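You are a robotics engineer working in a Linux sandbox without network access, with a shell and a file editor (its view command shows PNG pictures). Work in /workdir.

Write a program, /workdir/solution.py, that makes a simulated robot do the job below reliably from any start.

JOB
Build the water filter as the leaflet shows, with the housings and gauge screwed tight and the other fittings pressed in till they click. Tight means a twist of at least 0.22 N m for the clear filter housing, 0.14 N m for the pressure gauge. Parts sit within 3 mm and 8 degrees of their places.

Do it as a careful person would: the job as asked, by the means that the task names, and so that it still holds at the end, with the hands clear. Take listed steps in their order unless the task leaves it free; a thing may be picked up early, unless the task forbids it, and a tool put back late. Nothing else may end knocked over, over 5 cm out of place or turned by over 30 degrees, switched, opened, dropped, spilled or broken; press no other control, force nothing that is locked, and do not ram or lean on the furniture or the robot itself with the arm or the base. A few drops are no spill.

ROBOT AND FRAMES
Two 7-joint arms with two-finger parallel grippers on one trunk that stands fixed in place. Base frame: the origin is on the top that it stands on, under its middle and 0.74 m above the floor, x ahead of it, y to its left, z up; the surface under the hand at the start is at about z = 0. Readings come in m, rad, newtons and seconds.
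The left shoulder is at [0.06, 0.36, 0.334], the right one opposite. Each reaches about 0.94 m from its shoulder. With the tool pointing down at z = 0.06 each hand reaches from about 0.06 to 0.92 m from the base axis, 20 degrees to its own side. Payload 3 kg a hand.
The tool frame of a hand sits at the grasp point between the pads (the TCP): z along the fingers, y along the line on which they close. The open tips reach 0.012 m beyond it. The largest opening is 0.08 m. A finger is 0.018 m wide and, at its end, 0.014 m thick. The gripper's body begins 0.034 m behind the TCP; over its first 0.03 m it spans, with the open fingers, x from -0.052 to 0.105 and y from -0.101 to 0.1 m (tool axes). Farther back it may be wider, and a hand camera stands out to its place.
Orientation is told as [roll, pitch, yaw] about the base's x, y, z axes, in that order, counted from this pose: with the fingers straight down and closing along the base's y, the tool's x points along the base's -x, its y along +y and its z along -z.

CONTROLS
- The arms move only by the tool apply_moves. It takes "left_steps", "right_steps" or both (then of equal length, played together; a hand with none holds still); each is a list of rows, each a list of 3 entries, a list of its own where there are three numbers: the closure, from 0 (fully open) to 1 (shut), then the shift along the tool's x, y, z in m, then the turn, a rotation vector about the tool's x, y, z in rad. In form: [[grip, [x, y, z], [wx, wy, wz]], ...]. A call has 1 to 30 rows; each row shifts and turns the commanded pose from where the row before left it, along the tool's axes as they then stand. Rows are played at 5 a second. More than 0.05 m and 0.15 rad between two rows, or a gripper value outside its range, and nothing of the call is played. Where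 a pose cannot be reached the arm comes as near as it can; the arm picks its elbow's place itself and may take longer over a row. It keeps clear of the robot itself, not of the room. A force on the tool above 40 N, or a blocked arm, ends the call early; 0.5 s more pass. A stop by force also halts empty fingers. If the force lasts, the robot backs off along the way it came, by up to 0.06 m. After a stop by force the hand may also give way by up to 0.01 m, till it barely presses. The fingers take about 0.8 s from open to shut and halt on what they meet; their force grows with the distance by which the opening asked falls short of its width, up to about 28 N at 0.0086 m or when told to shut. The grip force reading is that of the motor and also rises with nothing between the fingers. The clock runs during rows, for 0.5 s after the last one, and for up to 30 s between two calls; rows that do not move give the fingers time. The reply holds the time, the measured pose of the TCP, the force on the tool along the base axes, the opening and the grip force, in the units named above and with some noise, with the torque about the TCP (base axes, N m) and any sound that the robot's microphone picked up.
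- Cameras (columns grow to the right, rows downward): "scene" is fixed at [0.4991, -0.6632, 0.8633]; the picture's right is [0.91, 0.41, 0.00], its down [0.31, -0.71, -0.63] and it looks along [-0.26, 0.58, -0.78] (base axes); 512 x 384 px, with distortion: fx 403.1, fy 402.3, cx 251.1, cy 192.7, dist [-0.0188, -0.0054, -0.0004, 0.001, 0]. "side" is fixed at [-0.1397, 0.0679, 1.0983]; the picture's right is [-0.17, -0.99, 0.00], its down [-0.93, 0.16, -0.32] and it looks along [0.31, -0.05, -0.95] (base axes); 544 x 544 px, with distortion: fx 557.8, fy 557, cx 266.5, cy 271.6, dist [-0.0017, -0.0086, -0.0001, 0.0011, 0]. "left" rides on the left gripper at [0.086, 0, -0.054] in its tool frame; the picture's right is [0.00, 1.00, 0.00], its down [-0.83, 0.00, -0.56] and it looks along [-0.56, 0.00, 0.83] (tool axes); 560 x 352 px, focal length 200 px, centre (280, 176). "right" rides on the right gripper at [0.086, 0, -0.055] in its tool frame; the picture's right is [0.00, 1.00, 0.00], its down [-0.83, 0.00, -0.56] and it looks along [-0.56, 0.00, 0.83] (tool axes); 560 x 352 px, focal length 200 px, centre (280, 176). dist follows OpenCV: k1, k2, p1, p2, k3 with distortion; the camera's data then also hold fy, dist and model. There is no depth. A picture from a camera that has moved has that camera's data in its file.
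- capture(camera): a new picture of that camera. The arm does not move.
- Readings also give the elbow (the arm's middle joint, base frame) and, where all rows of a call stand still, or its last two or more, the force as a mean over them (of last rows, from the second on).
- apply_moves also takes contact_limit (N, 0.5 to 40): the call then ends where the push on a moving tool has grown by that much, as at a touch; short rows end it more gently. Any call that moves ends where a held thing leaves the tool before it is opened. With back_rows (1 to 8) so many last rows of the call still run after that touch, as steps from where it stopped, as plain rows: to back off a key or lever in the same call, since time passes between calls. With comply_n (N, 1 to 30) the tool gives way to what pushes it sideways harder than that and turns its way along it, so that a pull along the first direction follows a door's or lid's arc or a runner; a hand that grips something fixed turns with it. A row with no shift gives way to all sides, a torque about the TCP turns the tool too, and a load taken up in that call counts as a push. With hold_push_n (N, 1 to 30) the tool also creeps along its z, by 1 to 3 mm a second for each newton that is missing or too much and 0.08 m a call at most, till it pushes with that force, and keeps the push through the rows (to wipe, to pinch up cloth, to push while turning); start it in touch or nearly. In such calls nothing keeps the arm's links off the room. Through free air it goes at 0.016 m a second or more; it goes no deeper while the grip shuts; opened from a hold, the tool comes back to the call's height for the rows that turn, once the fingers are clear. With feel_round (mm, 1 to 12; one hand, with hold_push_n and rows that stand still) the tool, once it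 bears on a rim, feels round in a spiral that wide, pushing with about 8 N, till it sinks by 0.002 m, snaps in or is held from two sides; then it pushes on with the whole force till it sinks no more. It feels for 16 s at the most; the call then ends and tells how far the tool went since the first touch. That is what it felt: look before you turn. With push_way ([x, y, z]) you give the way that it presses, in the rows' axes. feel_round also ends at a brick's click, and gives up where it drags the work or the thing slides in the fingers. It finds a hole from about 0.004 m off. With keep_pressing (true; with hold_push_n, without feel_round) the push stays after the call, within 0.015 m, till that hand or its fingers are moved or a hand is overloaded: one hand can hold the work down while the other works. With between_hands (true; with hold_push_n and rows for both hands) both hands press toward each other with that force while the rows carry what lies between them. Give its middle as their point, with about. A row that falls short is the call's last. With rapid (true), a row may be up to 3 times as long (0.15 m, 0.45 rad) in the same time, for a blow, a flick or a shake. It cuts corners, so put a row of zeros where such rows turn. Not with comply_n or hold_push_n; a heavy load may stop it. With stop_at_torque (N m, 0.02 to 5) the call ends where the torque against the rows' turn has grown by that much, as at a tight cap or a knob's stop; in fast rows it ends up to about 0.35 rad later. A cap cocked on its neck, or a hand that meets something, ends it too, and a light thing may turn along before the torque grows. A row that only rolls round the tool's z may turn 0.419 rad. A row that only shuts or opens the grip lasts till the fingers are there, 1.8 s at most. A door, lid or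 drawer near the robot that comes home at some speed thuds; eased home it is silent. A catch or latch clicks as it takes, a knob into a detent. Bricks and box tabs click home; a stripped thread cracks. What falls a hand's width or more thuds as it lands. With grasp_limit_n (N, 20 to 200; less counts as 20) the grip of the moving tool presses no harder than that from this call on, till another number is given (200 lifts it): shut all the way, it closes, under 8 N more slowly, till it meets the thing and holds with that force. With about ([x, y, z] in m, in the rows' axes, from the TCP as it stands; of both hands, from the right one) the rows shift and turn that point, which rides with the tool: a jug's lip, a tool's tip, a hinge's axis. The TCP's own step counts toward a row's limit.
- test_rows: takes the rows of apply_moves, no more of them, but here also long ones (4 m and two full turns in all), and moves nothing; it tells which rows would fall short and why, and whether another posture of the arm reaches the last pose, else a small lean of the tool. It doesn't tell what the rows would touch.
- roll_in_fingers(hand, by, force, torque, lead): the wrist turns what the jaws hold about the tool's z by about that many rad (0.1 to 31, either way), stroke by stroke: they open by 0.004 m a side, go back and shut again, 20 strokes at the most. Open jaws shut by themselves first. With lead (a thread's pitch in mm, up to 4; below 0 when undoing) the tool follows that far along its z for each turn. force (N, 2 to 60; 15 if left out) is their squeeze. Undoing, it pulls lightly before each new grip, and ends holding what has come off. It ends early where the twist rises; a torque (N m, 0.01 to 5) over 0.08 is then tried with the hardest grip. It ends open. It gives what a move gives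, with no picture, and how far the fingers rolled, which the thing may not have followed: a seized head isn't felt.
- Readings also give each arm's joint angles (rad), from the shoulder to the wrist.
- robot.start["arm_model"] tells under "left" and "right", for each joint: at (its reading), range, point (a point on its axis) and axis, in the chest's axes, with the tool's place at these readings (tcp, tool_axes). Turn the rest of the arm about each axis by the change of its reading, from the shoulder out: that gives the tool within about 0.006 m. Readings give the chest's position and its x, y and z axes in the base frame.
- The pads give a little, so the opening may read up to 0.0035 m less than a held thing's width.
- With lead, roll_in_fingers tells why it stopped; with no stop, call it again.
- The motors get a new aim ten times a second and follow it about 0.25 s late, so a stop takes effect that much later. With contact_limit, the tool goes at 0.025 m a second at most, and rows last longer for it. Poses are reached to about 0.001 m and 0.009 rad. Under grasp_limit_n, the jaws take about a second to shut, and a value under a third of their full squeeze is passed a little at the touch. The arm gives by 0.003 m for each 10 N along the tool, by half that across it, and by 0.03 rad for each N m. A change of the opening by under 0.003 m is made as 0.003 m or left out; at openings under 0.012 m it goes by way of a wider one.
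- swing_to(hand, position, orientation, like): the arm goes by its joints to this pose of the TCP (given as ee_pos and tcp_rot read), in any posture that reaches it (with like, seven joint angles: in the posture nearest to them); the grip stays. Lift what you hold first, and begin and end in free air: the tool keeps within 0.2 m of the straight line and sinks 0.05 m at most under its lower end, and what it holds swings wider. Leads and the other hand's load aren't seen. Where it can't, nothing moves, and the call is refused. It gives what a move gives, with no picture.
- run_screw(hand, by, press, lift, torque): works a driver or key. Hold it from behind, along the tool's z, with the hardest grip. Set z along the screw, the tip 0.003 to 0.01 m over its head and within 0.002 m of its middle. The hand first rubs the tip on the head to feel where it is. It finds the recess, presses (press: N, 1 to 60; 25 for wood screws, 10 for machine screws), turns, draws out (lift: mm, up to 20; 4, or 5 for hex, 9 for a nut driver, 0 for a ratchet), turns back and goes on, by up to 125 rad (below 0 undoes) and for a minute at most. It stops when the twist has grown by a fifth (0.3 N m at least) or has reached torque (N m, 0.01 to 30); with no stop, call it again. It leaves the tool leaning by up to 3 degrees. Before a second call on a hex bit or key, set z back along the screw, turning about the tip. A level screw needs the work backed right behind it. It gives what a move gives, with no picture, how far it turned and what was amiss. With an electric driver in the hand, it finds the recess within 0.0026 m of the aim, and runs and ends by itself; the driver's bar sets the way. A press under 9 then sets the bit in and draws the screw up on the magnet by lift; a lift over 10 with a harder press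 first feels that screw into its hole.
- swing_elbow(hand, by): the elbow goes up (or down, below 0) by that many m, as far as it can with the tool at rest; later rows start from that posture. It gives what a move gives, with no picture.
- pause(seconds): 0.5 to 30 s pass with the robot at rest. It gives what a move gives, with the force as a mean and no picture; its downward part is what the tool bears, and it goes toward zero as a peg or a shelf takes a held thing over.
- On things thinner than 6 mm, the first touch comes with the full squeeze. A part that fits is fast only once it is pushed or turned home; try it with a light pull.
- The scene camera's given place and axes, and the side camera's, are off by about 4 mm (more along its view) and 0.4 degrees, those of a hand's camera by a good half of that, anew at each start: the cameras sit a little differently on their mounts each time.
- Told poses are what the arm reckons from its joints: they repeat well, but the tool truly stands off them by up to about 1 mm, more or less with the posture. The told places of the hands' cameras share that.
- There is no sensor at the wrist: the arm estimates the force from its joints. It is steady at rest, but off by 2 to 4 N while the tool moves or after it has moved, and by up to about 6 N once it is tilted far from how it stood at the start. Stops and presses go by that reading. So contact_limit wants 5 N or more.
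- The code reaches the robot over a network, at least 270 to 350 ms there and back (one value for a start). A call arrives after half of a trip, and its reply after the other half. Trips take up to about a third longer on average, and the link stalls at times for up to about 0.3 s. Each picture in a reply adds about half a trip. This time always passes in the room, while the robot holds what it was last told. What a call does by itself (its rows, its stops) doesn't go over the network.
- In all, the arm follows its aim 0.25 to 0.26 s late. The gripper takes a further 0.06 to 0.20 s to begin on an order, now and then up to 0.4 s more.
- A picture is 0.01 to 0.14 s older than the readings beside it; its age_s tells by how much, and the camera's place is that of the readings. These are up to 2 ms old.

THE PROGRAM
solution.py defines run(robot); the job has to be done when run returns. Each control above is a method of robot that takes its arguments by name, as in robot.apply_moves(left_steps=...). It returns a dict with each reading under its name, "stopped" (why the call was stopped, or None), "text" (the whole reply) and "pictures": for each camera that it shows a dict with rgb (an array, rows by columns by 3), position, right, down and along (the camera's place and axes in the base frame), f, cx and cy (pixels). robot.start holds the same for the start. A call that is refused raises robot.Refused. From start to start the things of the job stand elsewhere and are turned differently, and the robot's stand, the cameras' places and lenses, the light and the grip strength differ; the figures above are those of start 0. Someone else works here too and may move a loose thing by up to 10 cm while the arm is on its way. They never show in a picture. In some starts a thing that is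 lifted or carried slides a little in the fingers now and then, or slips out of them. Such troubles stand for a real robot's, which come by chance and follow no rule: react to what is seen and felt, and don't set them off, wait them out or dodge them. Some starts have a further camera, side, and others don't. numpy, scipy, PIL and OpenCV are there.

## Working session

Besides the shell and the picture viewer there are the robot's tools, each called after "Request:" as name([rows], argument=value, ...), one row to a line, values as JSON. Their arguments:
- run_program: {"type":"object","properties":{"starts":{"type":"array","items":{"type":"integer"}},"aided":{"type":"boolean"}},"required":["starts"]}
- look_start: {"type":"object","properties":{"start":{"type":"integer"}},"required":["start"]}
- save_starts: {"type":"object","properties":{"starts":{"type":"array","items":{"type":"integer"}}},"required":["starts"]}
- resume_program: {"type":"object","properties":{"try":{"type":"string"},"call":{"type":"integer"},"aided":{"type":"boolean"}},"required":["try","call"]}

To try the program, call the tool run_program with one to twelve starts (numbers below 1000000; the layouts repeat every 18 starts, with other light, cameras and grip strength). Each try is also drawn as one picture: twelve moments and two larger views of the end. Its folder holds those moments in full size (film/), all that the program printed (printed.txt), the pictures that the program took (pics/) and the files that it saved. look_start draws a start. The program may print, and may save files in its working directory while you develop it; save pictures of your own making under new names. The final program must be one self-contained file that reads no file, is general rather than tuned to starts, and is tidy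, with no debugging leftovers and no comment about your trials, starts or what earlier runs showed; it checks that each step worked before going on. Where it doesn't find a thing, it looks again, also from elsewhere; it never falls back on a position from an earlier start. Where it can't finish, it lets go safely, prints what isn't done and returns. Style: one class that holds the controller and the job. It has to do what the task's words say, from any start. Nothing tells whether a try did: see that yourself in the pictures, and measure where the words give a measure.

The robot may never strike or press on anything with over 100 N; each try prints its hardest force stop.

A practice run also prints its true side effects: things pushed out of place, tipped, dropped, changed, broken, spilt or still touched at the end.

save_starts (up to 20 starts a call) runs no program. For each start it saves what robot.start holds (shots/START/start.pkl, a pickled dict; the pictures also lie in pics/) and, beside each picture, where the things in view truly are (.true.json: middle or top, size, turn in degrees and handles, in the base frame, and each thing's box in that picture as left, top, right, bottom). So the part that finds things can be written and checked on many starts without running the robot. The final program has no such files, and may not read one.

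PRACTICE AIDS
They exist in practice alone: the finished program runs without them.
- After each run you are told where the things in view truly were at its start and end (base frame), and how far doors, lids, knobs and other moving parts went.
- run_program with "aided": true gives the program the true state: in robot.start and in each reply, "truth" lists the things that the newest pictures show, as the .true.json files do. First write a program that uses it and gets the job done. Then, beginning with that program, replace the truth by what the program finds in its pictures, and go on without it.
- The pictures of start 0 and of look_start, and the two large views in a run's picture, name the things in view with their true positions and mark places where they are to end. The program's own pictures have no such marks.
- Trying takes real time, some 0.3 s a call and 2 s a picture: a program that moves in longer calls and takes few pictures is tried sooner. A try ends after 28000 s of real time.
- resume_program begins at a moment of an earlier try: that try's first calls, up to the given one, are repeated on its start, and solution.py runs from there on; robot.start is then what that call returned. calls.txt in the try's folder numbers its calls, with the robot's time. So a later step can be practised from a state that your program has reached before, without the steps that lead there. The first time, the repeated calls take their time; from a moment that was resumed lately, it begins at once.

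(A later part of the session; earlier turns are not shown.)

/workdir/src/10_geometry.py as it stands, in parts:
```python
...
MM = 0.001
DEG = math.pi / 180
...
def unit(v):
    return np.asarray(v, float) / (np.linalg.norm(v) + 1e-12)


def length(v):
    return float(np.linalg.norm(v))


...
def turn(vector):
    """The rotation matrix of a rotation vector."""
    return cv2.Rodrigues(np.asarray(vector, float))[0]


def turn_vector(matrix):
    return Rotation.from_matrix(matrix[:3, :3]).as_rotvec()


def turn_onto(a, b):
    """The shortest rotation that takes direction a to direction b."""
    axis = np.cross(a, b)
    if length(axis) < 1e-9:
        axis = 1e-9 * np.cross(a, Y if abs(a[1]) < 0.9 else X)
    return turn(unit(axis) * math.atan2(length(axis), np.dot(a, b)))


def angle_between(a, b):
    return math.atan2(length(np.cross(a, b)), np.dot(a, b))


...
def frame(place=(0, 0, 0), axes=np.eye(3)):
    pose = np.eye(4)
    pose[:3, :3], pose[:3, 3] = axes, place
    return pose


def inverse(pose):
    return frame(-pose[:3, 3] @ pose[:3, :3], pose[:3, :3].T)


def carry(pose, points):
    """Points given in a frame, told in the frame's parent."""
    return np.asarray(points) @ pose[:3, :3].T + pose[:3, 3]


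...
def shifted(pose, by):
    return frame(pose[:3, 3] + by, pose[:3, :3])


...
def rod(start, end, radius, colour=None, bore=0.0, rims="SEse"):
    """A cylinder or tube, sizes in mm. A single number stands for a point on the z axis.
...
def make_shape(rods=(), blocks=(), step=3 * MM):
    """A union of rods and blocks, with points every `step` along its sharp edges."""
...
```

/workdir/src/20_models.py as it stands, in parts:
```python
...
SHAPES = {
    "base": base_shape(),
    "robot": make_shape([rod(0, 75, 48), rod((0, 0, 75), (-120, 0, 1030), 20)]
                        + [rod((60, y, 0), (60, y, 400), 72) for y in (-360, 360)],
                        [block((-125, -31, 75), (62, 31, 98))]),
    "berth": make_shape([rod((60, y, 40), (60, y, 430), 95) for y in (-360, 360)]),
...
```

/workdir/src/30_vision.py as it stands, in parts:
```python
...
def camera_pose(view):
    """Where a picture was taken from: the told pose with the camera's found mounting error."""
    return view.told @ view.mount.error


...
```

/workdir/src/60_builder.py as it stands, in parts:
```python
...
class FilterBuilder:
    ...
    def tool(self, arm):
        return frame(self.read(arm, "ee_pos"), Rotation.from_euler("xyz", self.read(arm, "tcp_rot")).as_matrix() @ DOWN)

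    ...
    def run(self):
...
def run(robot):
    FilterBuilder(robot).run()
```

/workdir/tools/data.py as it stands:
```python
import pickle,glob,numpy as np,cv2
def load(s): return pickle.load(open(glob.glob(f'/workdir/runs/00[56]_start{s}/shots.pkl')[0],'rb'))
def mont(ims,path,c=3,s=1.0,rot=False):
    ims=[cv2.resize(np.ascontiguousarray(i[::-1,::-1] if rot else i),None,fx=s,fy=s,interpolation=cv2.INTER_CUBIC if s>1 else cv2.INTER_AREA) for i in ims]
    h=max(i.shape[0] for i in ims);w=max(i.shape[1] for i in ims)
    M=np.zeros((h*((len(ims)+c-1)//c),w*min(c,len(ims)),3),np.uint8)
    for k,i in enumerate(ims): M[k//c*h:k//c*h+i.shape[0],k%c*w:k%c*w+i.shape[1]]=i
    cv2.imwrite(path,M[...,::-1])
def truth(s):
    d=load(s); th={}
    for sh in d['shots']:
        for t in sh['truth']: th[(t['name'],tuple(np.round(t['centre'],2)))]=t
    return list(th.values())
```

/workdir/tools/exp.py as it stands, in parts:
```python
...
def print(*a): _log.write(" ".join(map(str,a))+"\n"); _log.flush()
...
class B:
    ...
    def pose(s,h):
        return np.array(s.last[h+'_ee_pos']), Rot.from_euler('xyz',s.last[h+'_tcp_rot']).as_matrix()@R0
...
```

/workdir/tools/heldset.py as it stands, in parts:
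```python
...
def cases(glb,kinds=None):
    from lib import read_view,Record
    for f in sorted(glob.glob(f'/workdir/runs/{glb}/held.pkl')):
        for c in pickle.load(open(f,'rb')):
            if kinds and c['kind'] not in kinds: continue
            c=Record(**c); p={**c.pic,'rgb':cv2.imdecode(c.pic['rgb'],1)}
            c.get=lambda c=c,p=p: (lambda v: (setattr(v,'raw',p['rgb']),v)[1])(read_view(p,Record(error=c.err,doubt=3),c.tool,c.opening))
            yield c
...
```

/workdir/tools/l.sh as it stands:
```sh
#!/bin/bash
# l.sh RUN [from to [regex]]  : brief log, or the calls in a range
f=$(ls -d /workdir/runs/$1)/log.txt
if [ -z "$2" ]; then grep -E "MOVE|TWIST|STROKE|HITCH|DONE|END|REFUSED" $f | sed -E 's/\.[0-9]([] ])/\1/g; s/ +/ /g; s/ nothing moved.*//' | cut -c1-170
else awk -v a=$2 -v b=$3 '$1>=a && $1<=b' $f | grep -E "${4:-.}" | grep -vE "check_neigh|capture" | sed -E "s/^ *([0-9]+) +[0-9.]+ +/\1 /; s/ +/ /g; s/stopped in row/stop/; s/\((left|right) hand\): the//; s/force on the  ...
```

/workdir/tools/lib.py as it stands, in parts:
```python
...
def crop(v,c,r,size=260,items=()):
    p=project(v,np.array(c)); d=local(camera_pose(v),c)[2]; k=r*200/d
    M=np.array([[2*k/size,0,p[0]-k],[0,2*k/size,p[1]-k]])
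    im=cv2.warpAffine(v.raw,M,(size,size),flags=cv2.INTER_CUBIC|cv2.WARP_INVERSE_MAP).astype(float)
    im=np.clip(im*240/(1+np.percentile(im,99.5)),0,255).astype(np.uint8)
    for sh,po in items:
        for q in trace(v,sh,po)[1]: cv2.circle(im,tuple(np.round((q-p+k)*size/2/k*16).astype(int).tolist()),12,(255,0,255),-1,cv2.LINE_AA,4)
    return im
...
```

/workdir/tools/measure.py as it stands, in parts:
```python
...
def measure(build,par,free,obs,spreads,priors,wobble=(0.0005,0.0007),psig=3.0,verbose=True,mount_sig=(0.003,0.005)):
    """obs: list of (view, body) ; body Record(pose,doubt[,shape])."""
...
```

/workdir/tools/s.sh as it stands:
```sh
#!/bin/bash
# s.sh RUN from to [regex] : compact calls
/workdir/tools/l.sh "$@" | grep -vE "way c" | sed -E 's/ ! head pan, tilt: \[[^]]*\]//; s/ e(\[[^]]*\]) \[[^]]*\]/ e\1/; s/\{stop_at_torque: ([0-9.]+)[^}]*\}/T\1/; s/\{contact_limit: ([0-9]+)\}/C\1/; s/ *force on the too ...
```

```bash
cd /workdir/tools; export OMP_NUM_THREADS=1; sleep 200; ls ../runs/*/held.pkl | wc -l; cat > /tmp/a.py <<'F'
from lib import *
import heldset
np.set_printoptions(suppress=True,precision=1,linewidth=200)
# first look of each carry: true offset from the take-time prior in (ahead, across, up), true tilt vs prior tilt
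for c in heldset.cases('01[89]*'):
    if c.touched or not c.true: continue
    sh=SHAPES[c.kind]; pose=c.tool@inverse(c.grip)
    true=np.array(c.true['centre'])-(pose[:3,:3]@np.array([1.7,0,3.3])*MM if c.kind=='spout' else 0)
    ac=c.tool[:3,1]; ah=unit(np.cross(ac,Z)); A=np.array([ah,ac,np.cross(ah,ac)])
    d=A@(true-carry(pose,sh.middle))*1e3; t=angle_between(pose[:3,2],Z)/DEG; dt=min(abs(t-c.true['tilt']),abs(180-t-c.true['tilt']))
    if c.n<=2 and (length(d)>3.5 or dt>3.5): print(c.run[2:],c.call,c.n,c.kind,d,'tilt %.0f/%d'%(t,c.true['tilt']),'was %.0f'%(angle_between(c.was[:3,2],Z)/DEG),'lean %.0f'%(angle_between(c.tool[:3,2],-Z)/DEG))
F
python < /tmp/a.py | awk '{k=$1" "$4" "($2-2*($3-1)); if(!(k in s)){s[k]=1; print}}'
```

```text
18
8_start1 539 1 housing [11.2  1.8 -1.1] tilt 0/9 was 79 lean 90
8_start1 574 2 housing [10.4  2.  -1.2] tilt 1/8 was 79 lean 90
8_start12 132 1 cream [ -0.4   0.  -23.7] tilt 0/0 was 0 lean 0
8_start12 426 1 elbow [ 0.9  0.5 -1.7] tilt 0/4 was 0 lean 30
8_start12 608 1 stopper [-0.4 -0.5  0.9] tilt 0/5 was 85 lean 75
8_start12 632 2 knob [-3.6  0.4  1.4] tilt 2/2 was 0 lean 28
8_start12 672 1 spout [-2.5  0.9  1.2] tilt 0/4 was 4 lean 0
8_start15 41 1 ring [ 0.6 -0.2  1.4] tilt 0/10 was 0 lean 15
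8_start15 115 2 ring [ 2.9 -0.1 -2.5] tilt 1/2 was 0 lean 31
8_start16 82 1 ring [ 4.1 -0.4 -3.4] tilt 0/4 was 0 lean 30
8_start2 91 1 ring [-4.6  0.1 -0.9] tilt 0/1 was 0 lean 30
8_start7 132 1 ring [0.6 0.  0.4] tilt 0/4 was 0 lean 30
8_start7 152 1 cream [ 1.1 -0.3 -7.9] tilt 0/1 was 0 lean 30
8_start7 756 1 spout [-3.3  4.6  1.2] tilt 0/4 was 4 lean 15
9_start0 59 1 ring [ 1.3 -0.2  3.6] tilt 0/6 was 0 lean 45
9_start10 287 2 elbow [-0.8 -0.3 -0.5] tilt 2/6 was 87 lean 58
9_start10 481 2 gauge [-1.4  0.7 -6.8] tilt 180/180 was 180 lean 0
9_start11 68 1 ring [ 3.1  0.2 -0.7] tilt 0/6 was 0 lean 30
9_start11 107 1 ring [ 1.4 -0.5  0. ] tilt 0/4 was 0 lean 30
9_start11 408 1 elbow [-0.8  1.   0. ] tilt 0/4 was 0 lean 10
9_start14 133 1 ring [ 3.6  0.4 -1.2] tilt 0/1 was 0 lean 30
9_start14 331 1 elbow [-5.7 -0.3  5.9] tilt 90/87 was 98 lean 15
9_start14 358 1 elbow [ 1.7  0.4 -0.3] tilt 0/5 was 86 lean 36
9_start14 417 1 elbow [ 2.4  0.1 -4.7] tilt 0/1 was 0 lean 15
9_start17 399 1 elbow [-1.2 -0.4 -2. ] tilt 0/7 was 83 lean 54
9_start17 467 1 elbow [-5.8 -0.5  1.1] tilt 0/2 was 0 lean 10
9_start3 164 1 ring [-0.8  0.3  0.7] tilt 0/4 was 7 lean 30
9_start4 42 1 ring [ 0.1  0.1 -0.2] tilt 0/4 was 0 lean 30
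9_start4 69 1 ring [ 3.5 -0.1 -1.3] tilt 0/1 was 0 lean 30
9_start4 320 1 elbow [-4.8 -0.1 -1.9] tilt 0/3 was 93 lean 66
9_start4 323 2 elbow [-5.  -0.2 -2. ] tilt 2/1 was 93 lean 64
9_start4 343 1 elbow [-2.7  0.  -5.8] tilt 0/4 was 0 lean 15
9_start5 74 1 ring [ 3.3 -0.2 -1.9] tilt 0/4 was 0 lean 30
9_start6 352 1 elbow [-0.1 -0.6  0.7] tilt 0/4 was 91 lean 60
9_start6 371 1 elbow [-4.5  1.  -2.2] tilt 0/4 was 0 lean 15
9_start9 85 1 ring [-1.   0.1 -0.1] tilt 0/4 was 0 lean 30
9_start9 473 1 spout [ 0.7  0.3 -4.1] tilt 0/0 was 4 lean 30
```

```bash
cd /workdir/tools; ./s.sh 019_start4 308 349 | grep -vE "swing|track"| cut -c1-135; ./s.sh 019_start6 356 377 | grep -vE "swing|track"| cut -c1-135
```

```text
308 . l 1 [357.4 51.1 149.9] op 40.8 
308 TWIST 0.51 run3.02
308 DONE housing run3.02
308 MOVE elbow left [317.8 450.1 27.7] tilt27 op55 c5.3 -> left [321.9 371.1 44.1] tilt66 op55 c13.2 w37 z34 gc1.1 cpu69 real1473
309 . l 2 [356.8 51.2 210.0] op 40.8 
311 . l 1 [318.2 449.9 87.7] op 54.7 
312 approach elbow s0.87 f0.52 d[-1.1 -0.8 -0.0] [331.7 448.9 18.7] err[-1.3 -1.1 2.7] tilt 92.4/90 yaw 92.2/-87.0
313 . l 1 [316.9 449.8 58.5] op 54.7 
314 approach elbow s0.81 f0.47 d[-0.5 -0.1 -0.0] [331.2 448.8 18.7] err[-1.8 -1.2 2.7] tilt 92.7/90 yaw 92.1/-87.0
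315 . l 12 C8 [316.6 449.4 27.1] op 54.7 
316 . l 1 [316.4 449.4 27.1] op 36.0 
317 . l 3 [316.2 449.4 51.2] op 36.0 
318 . l 1 [316.1 449.3 81.1] op 36.0 
320 prior elbow [316.2 374.7 149.9] err[4.2 -2.3 1.9] tilt 0.3/3 yaw 60.1/-120.0
320 fitted elbow s0.41 f0.26 d[-0.1 0.0 0.0] [316.1 374.7 149.9] err[4.1 -2.3 1.9] tilt 0.3/3 yaw 60.1/-120.0
320 fitted elbow s0.94 f0.64 d[0.0 -0.1 0.6] [310.4 378.0 143.1] err[-1.6 1.0 -4.9] tilt 2.4/3 yaw 60.4/-120.0 ALT
320 HITCH elbow needs another stance 
320 MOVE elbow held -> left [326.8 274.5 51.1] tilt64 op55 c16.6 w37 z41 gc1.1 cpu73 real1513
321 . l 1 [321.7 371.3 194.0] op 36.0 
323 prior elbow [315.8 280.8 179.0] err[-1.2 0.8 -5.0] tilt 0.3/1 yaw 60.0/-121.0
323 fitted elbow s0.94 f0.61 d[0.2 -0.1 0.0] [316.0 280.7 179.0] err[-1.0 0.7 -5.0] tilt 0.1/1 yaw 60.3/-121.0
323 fitted elbow s1.10 f0.78 d[0.1 -0.1 0.6] [316.6 280.3 180.5] err[-0.4 0.3 -3.5] tilt 0.4/1 yaw 59.9/-121.0 ALT
324 . l 3 [327.9 274.2 77.1] e[1.3 -0.3 0.1] op 36.0 
325 prior elbow [316.7 280.5 55.5] err[-0.3 0.5 -4.5] tilt 0.2/1 yaw 60.4/-121.0
325 fitted elbow s1.03 f0.66 d[-0.1 -0.1 0.2] [316.6 280.4 55.7] err[-0.4 0.4 -4.3] tilt 0.2/1 yaw 60.6/-121.0
326 . l 9 C8 [326.9 273.8 57.5] e[-0.5 0.1 7.0] op 35.8 ! stop 9
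327 . l 3 C8 [327.1 274.0 56.5] e[-0.2 0.3 5.9] op 35.8 ! stop 3
328 . l 2 C8 [327.6 274.0 55.8] e[0.3 0.3 5.3] op 35.5 ! stop 2
329 . l 5 {hold_push_n: 9, feel_round: 4} [327.2 274.7 43.6] e[-0.4 0.7 -12.2] F [2.3, -0.8, 5.9] op 35.5 ! the left tool went since th
330 . l 5 [327.5 275.6 82.0] op 55.4 
330 MOVE elbow right [316.1 280.2 49.6] tilt15 op55 c1.7 -> right [142.0 -12.9 75.4] tilt15 op55 c4.5 final w37 z40 gc1.0 cpu73 real157
331 . l 2 [327.0 275.2 172.2] op 55.4 
334 . r 1 [316.2 280.6 169.2] op 54.7 
335 approach elbow s1.03 f0.63 d[-1.7 -0.7 -0.0] [314.4 279.4 29.2] err[-1.6 -0.6 0.2] tilt 0.1/0 yaw 59.1/-125.0
336 . r 3 [314.9 279.5 73.0] op 54.7 
337 approach elbow s1.13 f0.73 d[-1.5 0.5 0.0] [313.0 279.9 27.5] err[-3.0 -0.1 -1.5] tilt 0.8/0 yaw 57.5/-125.0
338 . r 10 C8 [313.1 279.5 47.7] op 54.7 
339 . r 1 [313.2 279.7 48.1] op 36.2 
340 . r 3 [312.4 279.8 71.9] op 36.0 
341 . r 2 [312.7 279.9 161.3] op 36.0 
343 prior elbow [141.9 -13.7 204.8] err[-0.1 -2.7 5.8] tilt 0.2/4 yaw 179.0/-1.0
343 fitted elbow s0.43 f0.27 d[-0.1 -0.1 0.1] [141.8 -13.7 204.9] err[-0.2 -2.7 5.9] tilt 0.3/4 yaw 179.0/-1.0
343 fitted elbow s1.04 f0.63 d[-0.3 -0.1 0.4] [141.6 -15.9 197.5] err[-0.4 -4.9 -1.5] tilt 1.6/4 yaw 179.3/-1.0 ALT
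344 . r 3 [139.5 -12.8 109.5] e[-0.3 1.1 0.5] op 36.0 
345 prior elbow [139.4 -14.5 81.5] err[0.4 -4.5 -1.5] tilt 0.2/2 yaw 179.1/-1.0
345 fitted elbow s1.16 f0.72 d[-0.3 -0.2 0.3] [139.1 -14.7 81.9] err[0.1 -4.7 -1.1] tilt 0.4/2 yaw 179.2/-1.0
346 . r 9 C8 [140.4 -13.6 93.3] e[0.5 0.1 10.7] op 36.0 ! stop 7
347 . r 4 C8 [140.5 -13.0 92.8] e[0.6 0.8 10.2] op 36.0 ! stop 3
348 . r 5 {hold_push_n: 26, feel_round: 4} [141.2 -15.9 80.2] e[0.7 -2.9 -12.6] op 36.0 ! the right tool went since the first touch: [0
349 . r 5 [140.7 -16.3 120.1] op 55.0 
349 DONE elbow 
349 MOVE gauge left [210.3 -270.6 38.8] tilt45 op58 c1.4 -> left [209.1 -16.9 70.7] tilt45 op58 c1.1 final w40 z31 gc0.8 cpu75 real1640
356 . l 4 C8 [313.1 336.2 56.1] e[0.3 0.9 10.6] op 36.3 ! stop 2
357 . l 5 {hold_push_n: 9, feel_round: 4} [312.4 335.8 45.0] e[-0.7 -0.4 -11.1] op 36.3 ! the left tool went since the first touch: [-0
358 . l 5 [312.6 335.5 84.3] op 55.3 
358 MOVE elbow right [305.7 331.4 41.9] tilt15 op55 c1.4 -> right [107.3 43.1 67.7] tilt15 op55 c5.9 final w37 z32 gc0.0 cpu88 real1721
359 . l 2 [312.5 335.8 174.6] op 55.3 
363 . r 1 [305.7 332.1 71.6] op 54.7 
364 approach elbow s0.94 f0.68 d[-2.6 -1.0 0.0] [303.1 330.4 29.5] err[-1.9 -0.6 0.5] tilt 0.5/0 yaw 120.3/-57.0
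365 . r 11 C8 [303.6 330.2 42.1] op 54.7 
366 . r 1 [303.5 330.3 42.3] op 36.5 
367 . r 3 [303.3 330.3 66.5] op 36.5 
368 . r 1 [302.8 329.7 96.1] op 36.5 
371 prior elbow [106.5 43.6 175.2] err[-1.5 -4.4 2.2] tilt 0.1/4 yaw 173.6/-6.0
371 fitted elbow s0.64 f0.35 d[0.2 0.2 -0.5] [106.7 43.8 174.7] err[-1.3 -4.2 1.7] tilt 0.1/4 yaw 173.6/-6.0
371 fitted elbow s1.17 f0.75 d[0.4 -0.0 -0.1] [107.0 44.2 173.3] err[-1.0 -3.8 0.3] tilt 2.7/4 yaw 173.3/-6.0 ALT
372 . r 3 [107.1 40.0 96.0] op 36.3 
373 prior elbow [107.5 41.0 81.4] err[-0.5 -3.0 -0.6] tilt 0.1/1 yaw 173.8/-5.0
373 fitted elbow s1.04 f0.68 d[-0.3 -0.0 0.2] [107.3 41.0 81.6] err[-0.7 -3.0 -0.4] tilt 0.1/1 yaw 173.7/-5.0
373 fitted elbow s1.14 f0.76 d[-0.7 0.1 0.1] [106.9 41.3 82.0] err[-1.1 -2.7 -0.0] tilt 0.6/1 yaw 173.8/-5.0 ALT
374 . r 9 C8 [107.7 40.4 81.6] e[0.8 0.1 11.8] op 36.5 ! stop 6
375 . r 4 C8 [107.4 40.4 81.5] e[0.5 0.1 11.7] op 36.5 ! stop 2
376 . r 5 {hold_push_n: 26, feel_round: 4} [107.6 37.0 68.2] e[0.2 -3.4 -13.3] op 36.5 ! the right tool went since the first touch: [0.
377 . r 5 [107.7 36.8 108.1] op 55.5 
377 DONE elbow 
377 MOVE gauge left [210.3 -206.7 43.9] tilt30 op58 c1.0 -> left [176.1 33.7 76.1] tilt30 op58 c0.8 final w40 z36 gc0.5 cpu91 real1814
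```

```bash
cd /workdir/tools; export OMP_NUM_THREADS=1; grep -n "def crop" -A14 lib.py; cat > /tmp/a.py <<'F'
from lib import *
import heldset
np.set_printoptions(suppress=True,precision=1,linewidth=200)
ims=[]
for c in heldset.cases('019*',['elbow']):
    if (c.run[-2:],c.call) in (('t4',345),('t6',373),('17',469),('t4',325)):
        v=c.get(); sh=SHAPES['elbow']; mid=carry(c.found,sh.middle); T=shifted(c.found,np.array(c.true['centre'])-mid)
        print(c.run,c.call,'err in cam',camera_pose(v)[:3,:3].T@(mid-c.true['centre'])*1e3,'mount',c.err[:3,3]*1e3,turn_vector(c.err)*1e3,c.true)
        ims+=[crop(v,mid,0.033,450,[(sh,p)]) for p in (c.found,T)]
mont(ims,'/tmp/p.png',4)
F
python < /tmp/a.py
```

```text
42:def crop(v,c,r,size=260,items=()):
43-    p=project(v,np.array(c)); d=local(camera_pose(v),c)[2]; k=r*200/d
44-    M=np.array([[2*k/size,0,p[0]-k],[0,2*k/size,p[1]-k]])
45-    im=cv2.warpAffine(v.raw,M,(size,size),flags=cv2.INTER_CUBIC|cv2.WARP_INVERSE_MAP).astype(float)
46-    im=np.clip(im*240/(1+np.percentile(im,99.5)),0,255).astype(np.uint8)
47-    for sh,po in items:
48-        for q in trace(v,sh,po)[1]: cv2.circle(im,tuple(np.round((q-p+k)*size/2/k*16).astype(int).tolist()),12,(255,0,255),-1,cv2.LINE_AA,4)
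49-    return im
50-BASE=SHAPES['base']
019_start17 469 err in cam [-0.6  3.   3.7] mount [-1.  -0.6  4.4] [ 0.4 -0.2 -0.1] {'name': 'white inlet elbow', 'centre': [0.194, 0.065, 0.084], 'size': [0.037, 0.018, 0.039], 'yaw': -27.0, 'tilt': 1, 'foot_top_z': [0.064, 0.104]}
019_start4 325 err in cam [0.2 1.7 4. ] mount [-0.4 -1.2  2.7] [0.4 1.4 0.5] {'name': 'white inlet elbow', 'centre': [0.317, 0.28, 0.06], 'size': [0.037, 0.018, 0.039], 'yaw': -121.0, 'tilt': 1, 'foot_top_z': [0.041, 0.08]}
019_start4 345 err in cam [0.2 2.3 4.2] mount [-0.1  1.6 -1.1] [-0.7 -3.2 -1.1] {'name': 'white inlet elbow', 'centre': [0.139, -0.01, 0.083], 'size': [0.037, 0.018, 0.039], 'yaw': -1.0, 'tilt': 2, 'foot_top_z': [0.063, 0.103]}
019_start6 373 err in cam [-0.4  1.8  2.5] mount [-1.2  0.7 -0.6] [0.5 1.9 3.8] {'name': 'white inlet elbow', 'centre': [0.108, 0.044, 0.082], 'size': [0.037, 0.018, 0.039], 'yaw': -5.0, 'tilt': 1, 'foot_top_z': [0.062, 0.102]}
```

View /tmp/p.png

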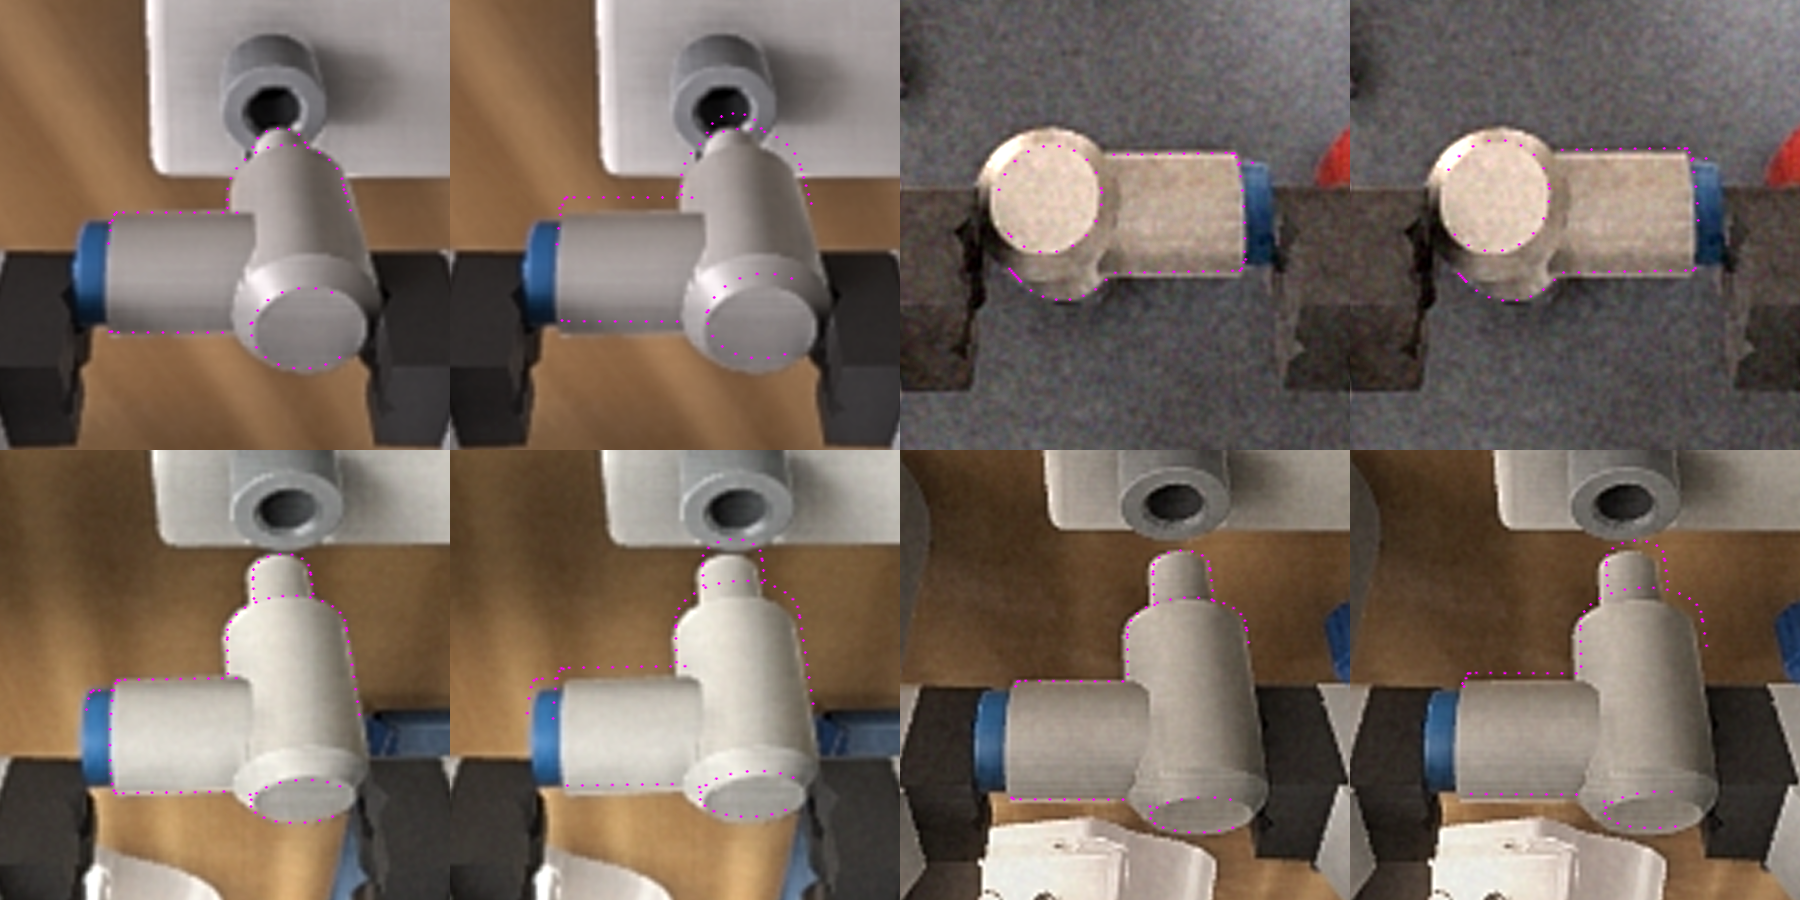

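```bash
cd /workdir/tools; export OMP_NUM_THREADS=1; sed -n 95,262p ../src/10_geometry.py; cat measure.py
```

```text
    cosine = (np.sum(a[:3, :3] * b[:3, :3]) - 1) / 2
    return length(a[:3, 3] - b[:3, 3]), math.acos(min(1.0, max(-1.0, cosine)))


def halfway(a, b):
    return frame((a[:3, 3] + b[:3, 3]) / 2, a[:3, :3] @ turn(turn_vector(a[:3, :3].T @ b[:3, :3]) / 2))


def between(a, b, step=0.045, angle=0.135):
    """Evenly spaced poses from a (left out) to b."""
    shift, spin = b[:3, 3] - a[:3, 3], turn_vector(a[:3, :3].T @ b[:3, :3])
    count = max(1, math.ceil(length(shift) / step - 1e-6), math.ceil(length(spin) / angle - 1e-6))
    return [frame(a[:3, 3] + shift * k / count, a[:3, :3] @ turn(spin * k / count)) for k in range(1, count + 1)]


def helix(start, axis, angle, sink, pace):
    """Poses that turn about an upright axis as they sink, by `pace` radians at most from one to the next."""
    shares = np.linspace(0, 1, 2 + int(abs(angle) / pace))[1:]
    return [shifted(turned(start, turn(share * angle * Z), axis), -share * sink * Z) for share in shares]


# ----------------------------------------------------------------- shapes

def rod(start, end, radius, colour=None, bore=0.0, rims="SEse"):
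    """A cylinder or tube, sizes in mm. A single number stands for a point on the z axis.

    `rims` names the rims that show as edges: the outer Start and End, the inner start and end.
    """
    start, end = (np.array(p if np.ndim(p) else (0, 0, p), float) * MM for p in (start, end))
    return Record(pose=frame(start, turn_onto(Z, unit(end - start))), height=length(end - start),
                  radius=radius * MM, bore=bore * MM, colour=colour, rims=rims)


def pipe(points, radius, colour):
    return [rod(a, b, radius, colour, rims="") for a, b in zip(points, points[1:])]


def block(low, high, colour=None, within=np.eye(4), edges=True):
    """A box between two corners, in mm."""
    low, high = np.array(low, float) * MM, np.array(high, float) * MM
    return Record(pose=within @ frame((low + high) / 2), half=np.abs(high - low) / 2, colour=colour, edges=edges)


def make_shape(rods=(), blocks=(), step=3 * MM):
    """A union of rods and blocks, with points every `step` along its sharp edges."""
    def spread(span, least=1):
        count = max(least, int(span / step + 0.37))
        return (np.arange(count)[:, None] + 0.5) / count

    points, tangents, side_rod, side_height = [np.zeros((0, 3))], [np.zeros((0, 3))], [], []
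    for index, r in enumerate(rods):
        for rim in r.rims:
            radius, height = r.radius if rim in "SE" else r.bore, r.height if rim in "Ee" else 0
            if radius:
                angles = 2 * math.pi * spread(2 * math.pi * radius, 12)
                points.append(carry(r.pose, radius * (np.cos(angles) * X + np.sin(angles) * Y) + height * Z))
                tangents.append((np.cos(angles) * Y - np.sin(angles) * X) @ r.pose[:3, :3].T)
        heights = r.height * spread(r.height)[:, 0]
        side_rod += [index] * len(heights)
        side_height += list(heights)
    for b in blocks:
        for axis in range(3 * b.edges):
            along, first, second = np.roll(np.eye(3), -axis, 0)
            for corner in (first + second, first - second, second - first, -first - second):
                line = ((2 * spread(2 * b.half[axis]) - 1) * along + corner) * b.half
                points.append(carry(b.pose, line))
                tangents.append(np.tile(b.pose[:3, axis], (len(line), 1)))
    shape = Record(rods=list(rods), blocks=list(blocks), points=np.vstack(points), tangents=np.vstack(tangents),
                   side_rod=np.array(side_rod, int), side_height=np.array(side_height),
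                   start=np.array([r.pose[:3, 3] for r in rods]).reshape(-1, 3),
                   axis=np.array([r.pose[:3, 2] for r in rods]).reshape(-1, 3),
                   height=np.array([r.height for r in rods]), radius=np.array([r.radius for r in rods]),
                   bore=np.array([r.bore for r in rods]))
    ends = np.vstack([shape.start, shape.start + shape.axis * shape.height[:, None]])
    pad = np.tile(shape.radius[:, None] * np.sqrt(np.abs(1 - shape.axis ** 2)), (2, 1))
    extent = np.vstack([ends - pad, ends + pad] + [carry(b.pose, CORNERS * b.half) for b in blocks])
    shape.middle, shape.half = (extent.max(0) + extent.min(0)) / 2, (extent.max(0) - extent.min(0)) / 2
    shape.reach = length(shape.half)
    return shape


def cast(shape, eye, rays, shrink=0.0):
    """For each ray and solid: how many ray lengths from the eye it is first met (inf for a miss)."""
    hits = []
    with np.errstate(all="ignore"):
        if shape.rods:
            offset = eye - shape.start
            rise, lead = rays @ shape.axis.T, np.sum(offset * shape.axis, 1)
            a = np.sum(rays ** 2, 1)[:, None] - rise ** 2 + 1e-18
            b = rays @ offset.T - rise * lead
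            base = b * b - a * (np.sum(offset ** 2, 1) - lead ** 2)
            outer = np.sqrt(base + a * (shape.radius - shrink) * np.abs(shape.radius - shrink))
            inner = np.sqrt(base + a * np.where(shape.bore > 0, shape.bore + shrink, 0) ** 2)
            foot, head = (shrink - lead) / rise, (shape.height - shrink - lead) / rise
            enter = np.maximum((-b - outer) / a, np.minimum(foot, head))
            leave = np.minimum((-b + outer) / a, np.maximum(foot, head))
            enter = np.where(np.abs(enter * a + b) < inner, (inner - b) / a, enter)
            hits.append(np.where((enter < leave) & (leave > 0), enter, np.inf))
        for box in shape.blocks:
            origin, way, half = local(box.pose, eye), rays @ box.pose[:3, :3], box.half - shrink
            near, far = (-half - origin) / way, (half - origin) / way
            enter, leave = np.minimum(near, far).max(1), np.maximum(near, far).min(1)
            hits.append(np.where((enter < leave) & (leave > 0), enter, np.inf)[:, None])
    return np.hstack(hits)


def outline(shape, eye):
    """Points and tangents of a shape's edges and silhouettes from an eye point, and which of them it shows."""
    points, tangents = shape.points, shape.tangents
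    if shape.rods:
        offset = eye - shape.start
        offset = offset - shape.axis * np.sum(offset * shape.axis, 1)[:, None]
        distance = np.linalg.norm(offset, axis=1) + 1e-9
        toward = offset / distance[:, None]
        cosine = np.minimum(1.0, shape.radius / distance)
        front = toward * (shape.radius * cosine * (cosine < 1))[:, None]
        across = np.cross(shape.axis, toward) * (shape.radius * np.sqrt(1 - cosine ** 2))[:, None]
        k = shape.side_rod
        spine = shape.start[k] + shape.axis[k] * shape.side_height[:, None] + front[k]
        points = np.vstack([points, spine + across[k], spine - across[k]])
        tangents = np.vstack([tangents, shape.axis[k], shape.axis[k]])
    return points, tangents, cast(shape, eye, points - eye, 0.15 * MM).min(1) > 1


def clearance(shape, points):
    """Signed distances to a shape from points in its frame."""
    nearest = np.full(len(points), np.inf)
    if shape.rods:
        rise = points @ shape.axis.T - np.sum(shape.start * shape.axis, 1)
        square = np.sum(points ** 2, 1)[:, None] - 2 * points @ shape.start.T + np.sum(shape.start ** 2, 1)
        aside = np.sqrt(np.abs(square - rise ** 2))
        radial = np.maximum(aside - shape.radius, np.where(shape.bore > 0, shape.bore, -1) - aside)
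        axial = np.abs(rise - shape.height / 2) - shape.height / 2
        outside = np.hypot(np.maximum(radial, 0), np.maximum(axial, 0))
        nearest = (outside + np.minimum(np.maximum(radial, axial), 0)).min(1)
    for box in shape.blocks:
        over = np.abs(local(box.pose, points)) - box.half
        outside = np.sqrt(np.sum(np.maximum(over, 0) ** 2, 1))
        nearest = np.minimum(nearest, outside + np.minimum(over.max(1), 0))
    return nearest


def skin(shape, count):
    """About `count` points spread over a shape's open faces, with their normals, areas and colours."""
    faces = []
    for r in shape.rods:
        faces += [(r, 0, 2 * math.pi * r.radius * r.height)]
        faces += [(r, end, math.pi * (r.radius ** 2 - r.bore ** 2)) for end in (-1, 1)]
    for b in shape.blocks:
        faces += [(b, way, 4 * np.prod(b.half) / abs(b.half @ way)) for way in (X, Y, Z, -X, -Y, -Z)]
    total, rows = sum(area for _, _, area in faces), []
    for index, (solid, way, area) in enumerate(faces):
        number = max(2, round(count * area / total))
        u, v = (np.arange(number)[:, None] + 0.5) / number, (np.arange(number)[:, None] + index / 3) * 0.618034 % 1
        if np.ndim(way):
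            first, second = np.roll(way, 1), np.roll(way, 2)
            normals, points = np.tile(way, (number, 1)), (way + (2 * u - 1) * first + (2 * v - 1) * second) * solid.half
        else:
            normals = np.cos(2 * math.pi * v) * X + np.sin(2 * math.pi * v) * Y
            points = normals * solid.radius + u * solid.height * Z
            if way:
                points = normals * np.sqrt(u * solid.radius ** 2 + (1 - u) * solid.bore ** 2)
                normals, points = np.tile(way * Z, (number, 1)), points + (way > 0) * solid.height * Z
        points, normals = carry(solid.pose, points), normals @ solid.pose[:3, :3].T
        bare = clearance(shape, points + 0.2 * MM * normals) > 0
        rows += [(point, normal, area / number, solid.colour) for point, normal in zip(points[bare], normals[bare])]
    points, normals, areas, colours = zip(*rows)
    return Record(points=np.array(points), normals=np.array(normals), areas=np.array(areas), colours=colours)
from lib import *
import scipy.sparse as sp, scipy.sparse.linalg as spl
def measure(build,par,free,obs,spreads,priors,wobble=(0.0005,0.0007),psig=3.0,verbose=True,mount_sig=(0.003,0.005)):
    """obs: list of (view, body) ; body Record(pose,doubt[,shape])."""
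    bodies=list({id(b):b for v,b in obs}.values()); views=list({id(v):v for v,b in obs}.values()); mounts=list({id(v.mount):v.mount for v in views}.values())
    idx={}; n=len(free)
    for o in bodies+views+mounts: idx[id(o)]=n; n+=6
    sig=np.concatenate([[psig]*len(free)]+[b.doubt for b in bodies]+[[wobble[0]]*3+[wobble[1]]*3]*len(views)+[[mount_sig[0]]*3+[mount_sig[1]]*3]*len(mounts))
    tot=np.zeros(n)
    for spread in spreads:
        S=build(par); dS=[build({**par,k:par[k]+1e-4}) for k in free]
        H=np.diag(1/sig**2); g=-tot/sig**2; res=[]
        for v,b in obs:
            own=hasattr(b,'shape'); sh=b.shape if own else S
            cam=camera_pose(v); pose=b.pose; eye=local(pose,cam[:3,3])
            P0,Tn,ok=outline(sh,eye); ok&=in_sight(v,carry(pose,P0),getattr(b,'screens',()))
            if ok.sum()<3: continue
            P=carry(pose,P0[ok]); px=project(v,P); run=project(v,P+1e-4*Tn[ok]@pose[:3,:3].T)-px
            N=run[:,::-1]*(1,-1)/(np.linalg.norm(run,axis=1,keepdims=True)+1e-12)
            off,cl=find_edges(v,px,N,spread); rate=pixel_rates(v,P,N)
            Js=np.zeros((len(P),len(free)))
            if not own:
                for k,d in enumerate(dS):
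                    Q=outline(d,eye)[0]
                    if len(Q)==len(P0): Js[:,k]=np.sum((Q-P0)[ok]@pose[:3,:3].T*rate,1)/1e-4
            Jc=-np.hstack([rate@cam[:3,:3],np.cross(P-cam[:3,3],rate)@cam[:3,:3]])
            J=np.hstack([Js,rate,np.cross(P-pose[:3,3],rate),Jc*(0 if getattr(b,'held',0) else 1),Jc])
            w=cl/(1+(off/(0.5*spread))**2)**2/(0.5+spread)**2
            I=np.concatenate([np.arange(len(free))]+[idx[id(o)]+np.arange(6) for o in (b,v,v.mount)])
            H[np.ix_(I,I)]+=J.T@(J*w[:,None]); g[I]+=J.T@(w*off); res.append(np.abs(off[cl>0.5]))
        d=np.linalg.solve(H,g); tot+=d
        for k,name in enumerate(free): par[name]+=d[k]
        for b in bodies: i=idx[id(b)]; b.pose=frame(b.pose[:3,3]+d[i:i+3],turn(d[i+3:i+6])@b.pose[:3,:3])
        for v in views: i=idx[id(v)]; v.told=v.told@frame(d[i:i+3],turn(d[i+3:i+6])); v.wob=tot[i:i+6]
        for m in mounts: i=idx[id(m)]; m.error=m.error@frame(d[i:i+3],turn(d[i+3:i+6]))
    if verbose:
        C=np.sqrt(np.diag(np.linalg.inv(H)))
        print('median res',np.median(np.concatenate(res)).round(3),' '.join(f'{k}={par[k]:.2f}({C[i]:.2f})' for i,k in enumerate(free)))
def tpose(t): return frame([t['centre'][0],t['centre'][1],t['foot_top_z'][0]],turn(Z*t['yaw']*DEG))
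def named(ts,n): return [t for t in ts if n in t['name']]
FLAT=np.array([.01,.01,1e-5,1e-5,1e-5,.05])
```

```bash
cd /workdir/tools; export OMP_NUM_THREADS=1; cat > /tmp/a.py <<'F'
from measure import *
import heldset
np.set_printoptions(suppress=True,precision=1,linewidth=200)
B={'elbow':(lambda p: make_shape([rod(p['z0'],12,p['rs'],"white",rims="S"),rod(p['z1'],p['z2'],p['rb'],"white",rims="SE"),rod(36,p['z3'],p['rt'],"white",rims="E"),
     rod((7,0,p['za']),(p['xa'],0,p['za']),p['ra'],"white",rims="E"),rod((24.5,0,p['za']),(p['xb'],0,p['za']),p['rc'],"blue",rims="E")],step=2*MM),
     dict(z0=0,rs=4.7,z1=12,z2=36.5,rb=9.1,z3=39,rt=6.5,za=29,xa=24.5,ra=7.6,xb=28,rc=6.2)),
   'stopper':(lambda p: make_shape([rod(p['z0'],10.5,p['rs'],"red"),rod(p['z1'],p['z2'],p['rb'],"red")],step=1.5*MM),dict(z0=0,rs=4.3,z1=10.5,z2=25,rb=7.85)),
   'knob':(lambda p: make_shape([rod(p['z0'],12,p['r'],"blue",bore=4.5,rims="Ss"),rod(12,17.5,p['r'],"blue",rims=""),rod(17.5,p['z1'],p['rt'],"blue",rims="E")],step=2*MM),dict(z0=0,r=14.4,z1=19,rt=14)),
   'gauge':(lambda p: make_shape([rod(0,12,4.5,rims="S"),rod(12,20,6.5,rims=""),rod(p['z1'],p['z2'],p['r'],"black"),rod(33,p['z3'],p['rt'],"white",rims="E")]),dict(z1=20,z2=33.5,r=20,z3=34,rt=17.8))}
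for kind,(build,par) in B.items():
    obs=[]; M={}; sh=SHAPES[kind]; C=[]
    for c in heldset.cases('01[89]*',[kind]):
        if not c.true or c.true['tilt']>4 or c.n>3: continue
        v=c.get(); v.mount=M.setdefault((c.run,c.err.tobytes()),v.mount)
        P=c.tool@inverse(c.grip); ax=turn_onto(P[:3,2],Z)@P[:3,:3]
        if kind=='elbow': ax=turn((c.true['yaw']+180)*DEG*Z)
        T=frame(np.array(c.true['centre'])-ax@sh.middle,ax)
        b=Record(pose=T,doubt=[.0012]*3+[.04,.04,.02],held=1); obs.append((v,b)); C.append(c)
    print(kind,len(obs)); measure(build,par,list(par),obs,(5,4,3,3,2,2,1.5,1.5,1,1,1),None,mount_sig=(0.0005,0.001))
    E=np.array([camera_pose(v)[:3,:3].T@(carry(b.pose,sh.middle)-c.true['centre'])*1e3 for (v,b),c in zip(obs,C)]); print(' cam err mean',E.mean(0),'sd',E.std(0))
F
python < /tmp/a.py
```

```text
elbow 60
median res 0.217 z0=1.04(0.41) rs=4.78(0.10) z1=13.06(0.35) z2=36.63(0.33) rb=9.00(0.04) z3=38.96(0.32) rt=6.46(0.04) za=29.14(0.34) xa=24.00(0.10) ra=7.58(0.04) xb=27.73(0.19) rc=6.41(0.16)
 cam err mean [-0.  -0.1  0.1] sd [0.5 0.6 0.2]
stopper 16
median res 0.196 z0=-0.03(2.83) rs=4.40(1.25) z1=10.18(1.57) z2=24.62(1.46) rb=7.78(0.14)
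 cam err mean [ 0.1 -0.1  0. ] sd [0.4 0.4 0.1]
knob 23
median res 0.297 z0=0.16(1.12) r=14.48(0.21) z1=18.09(0.69) rt=13.87(0.13)
 cam err mean [ 0. -0.  0.] sd [0.4 0.3 0.2]
gauge 20
median res 0.115 z1=20.01(0.80) z2=32.77(0.72) r=19.82(0.17) z3=34.03(0.72) rt=17.55(0.15)
 cam err mean [ 0.  -0.1  0. ] sd [0.5 0.4 0.3]
```

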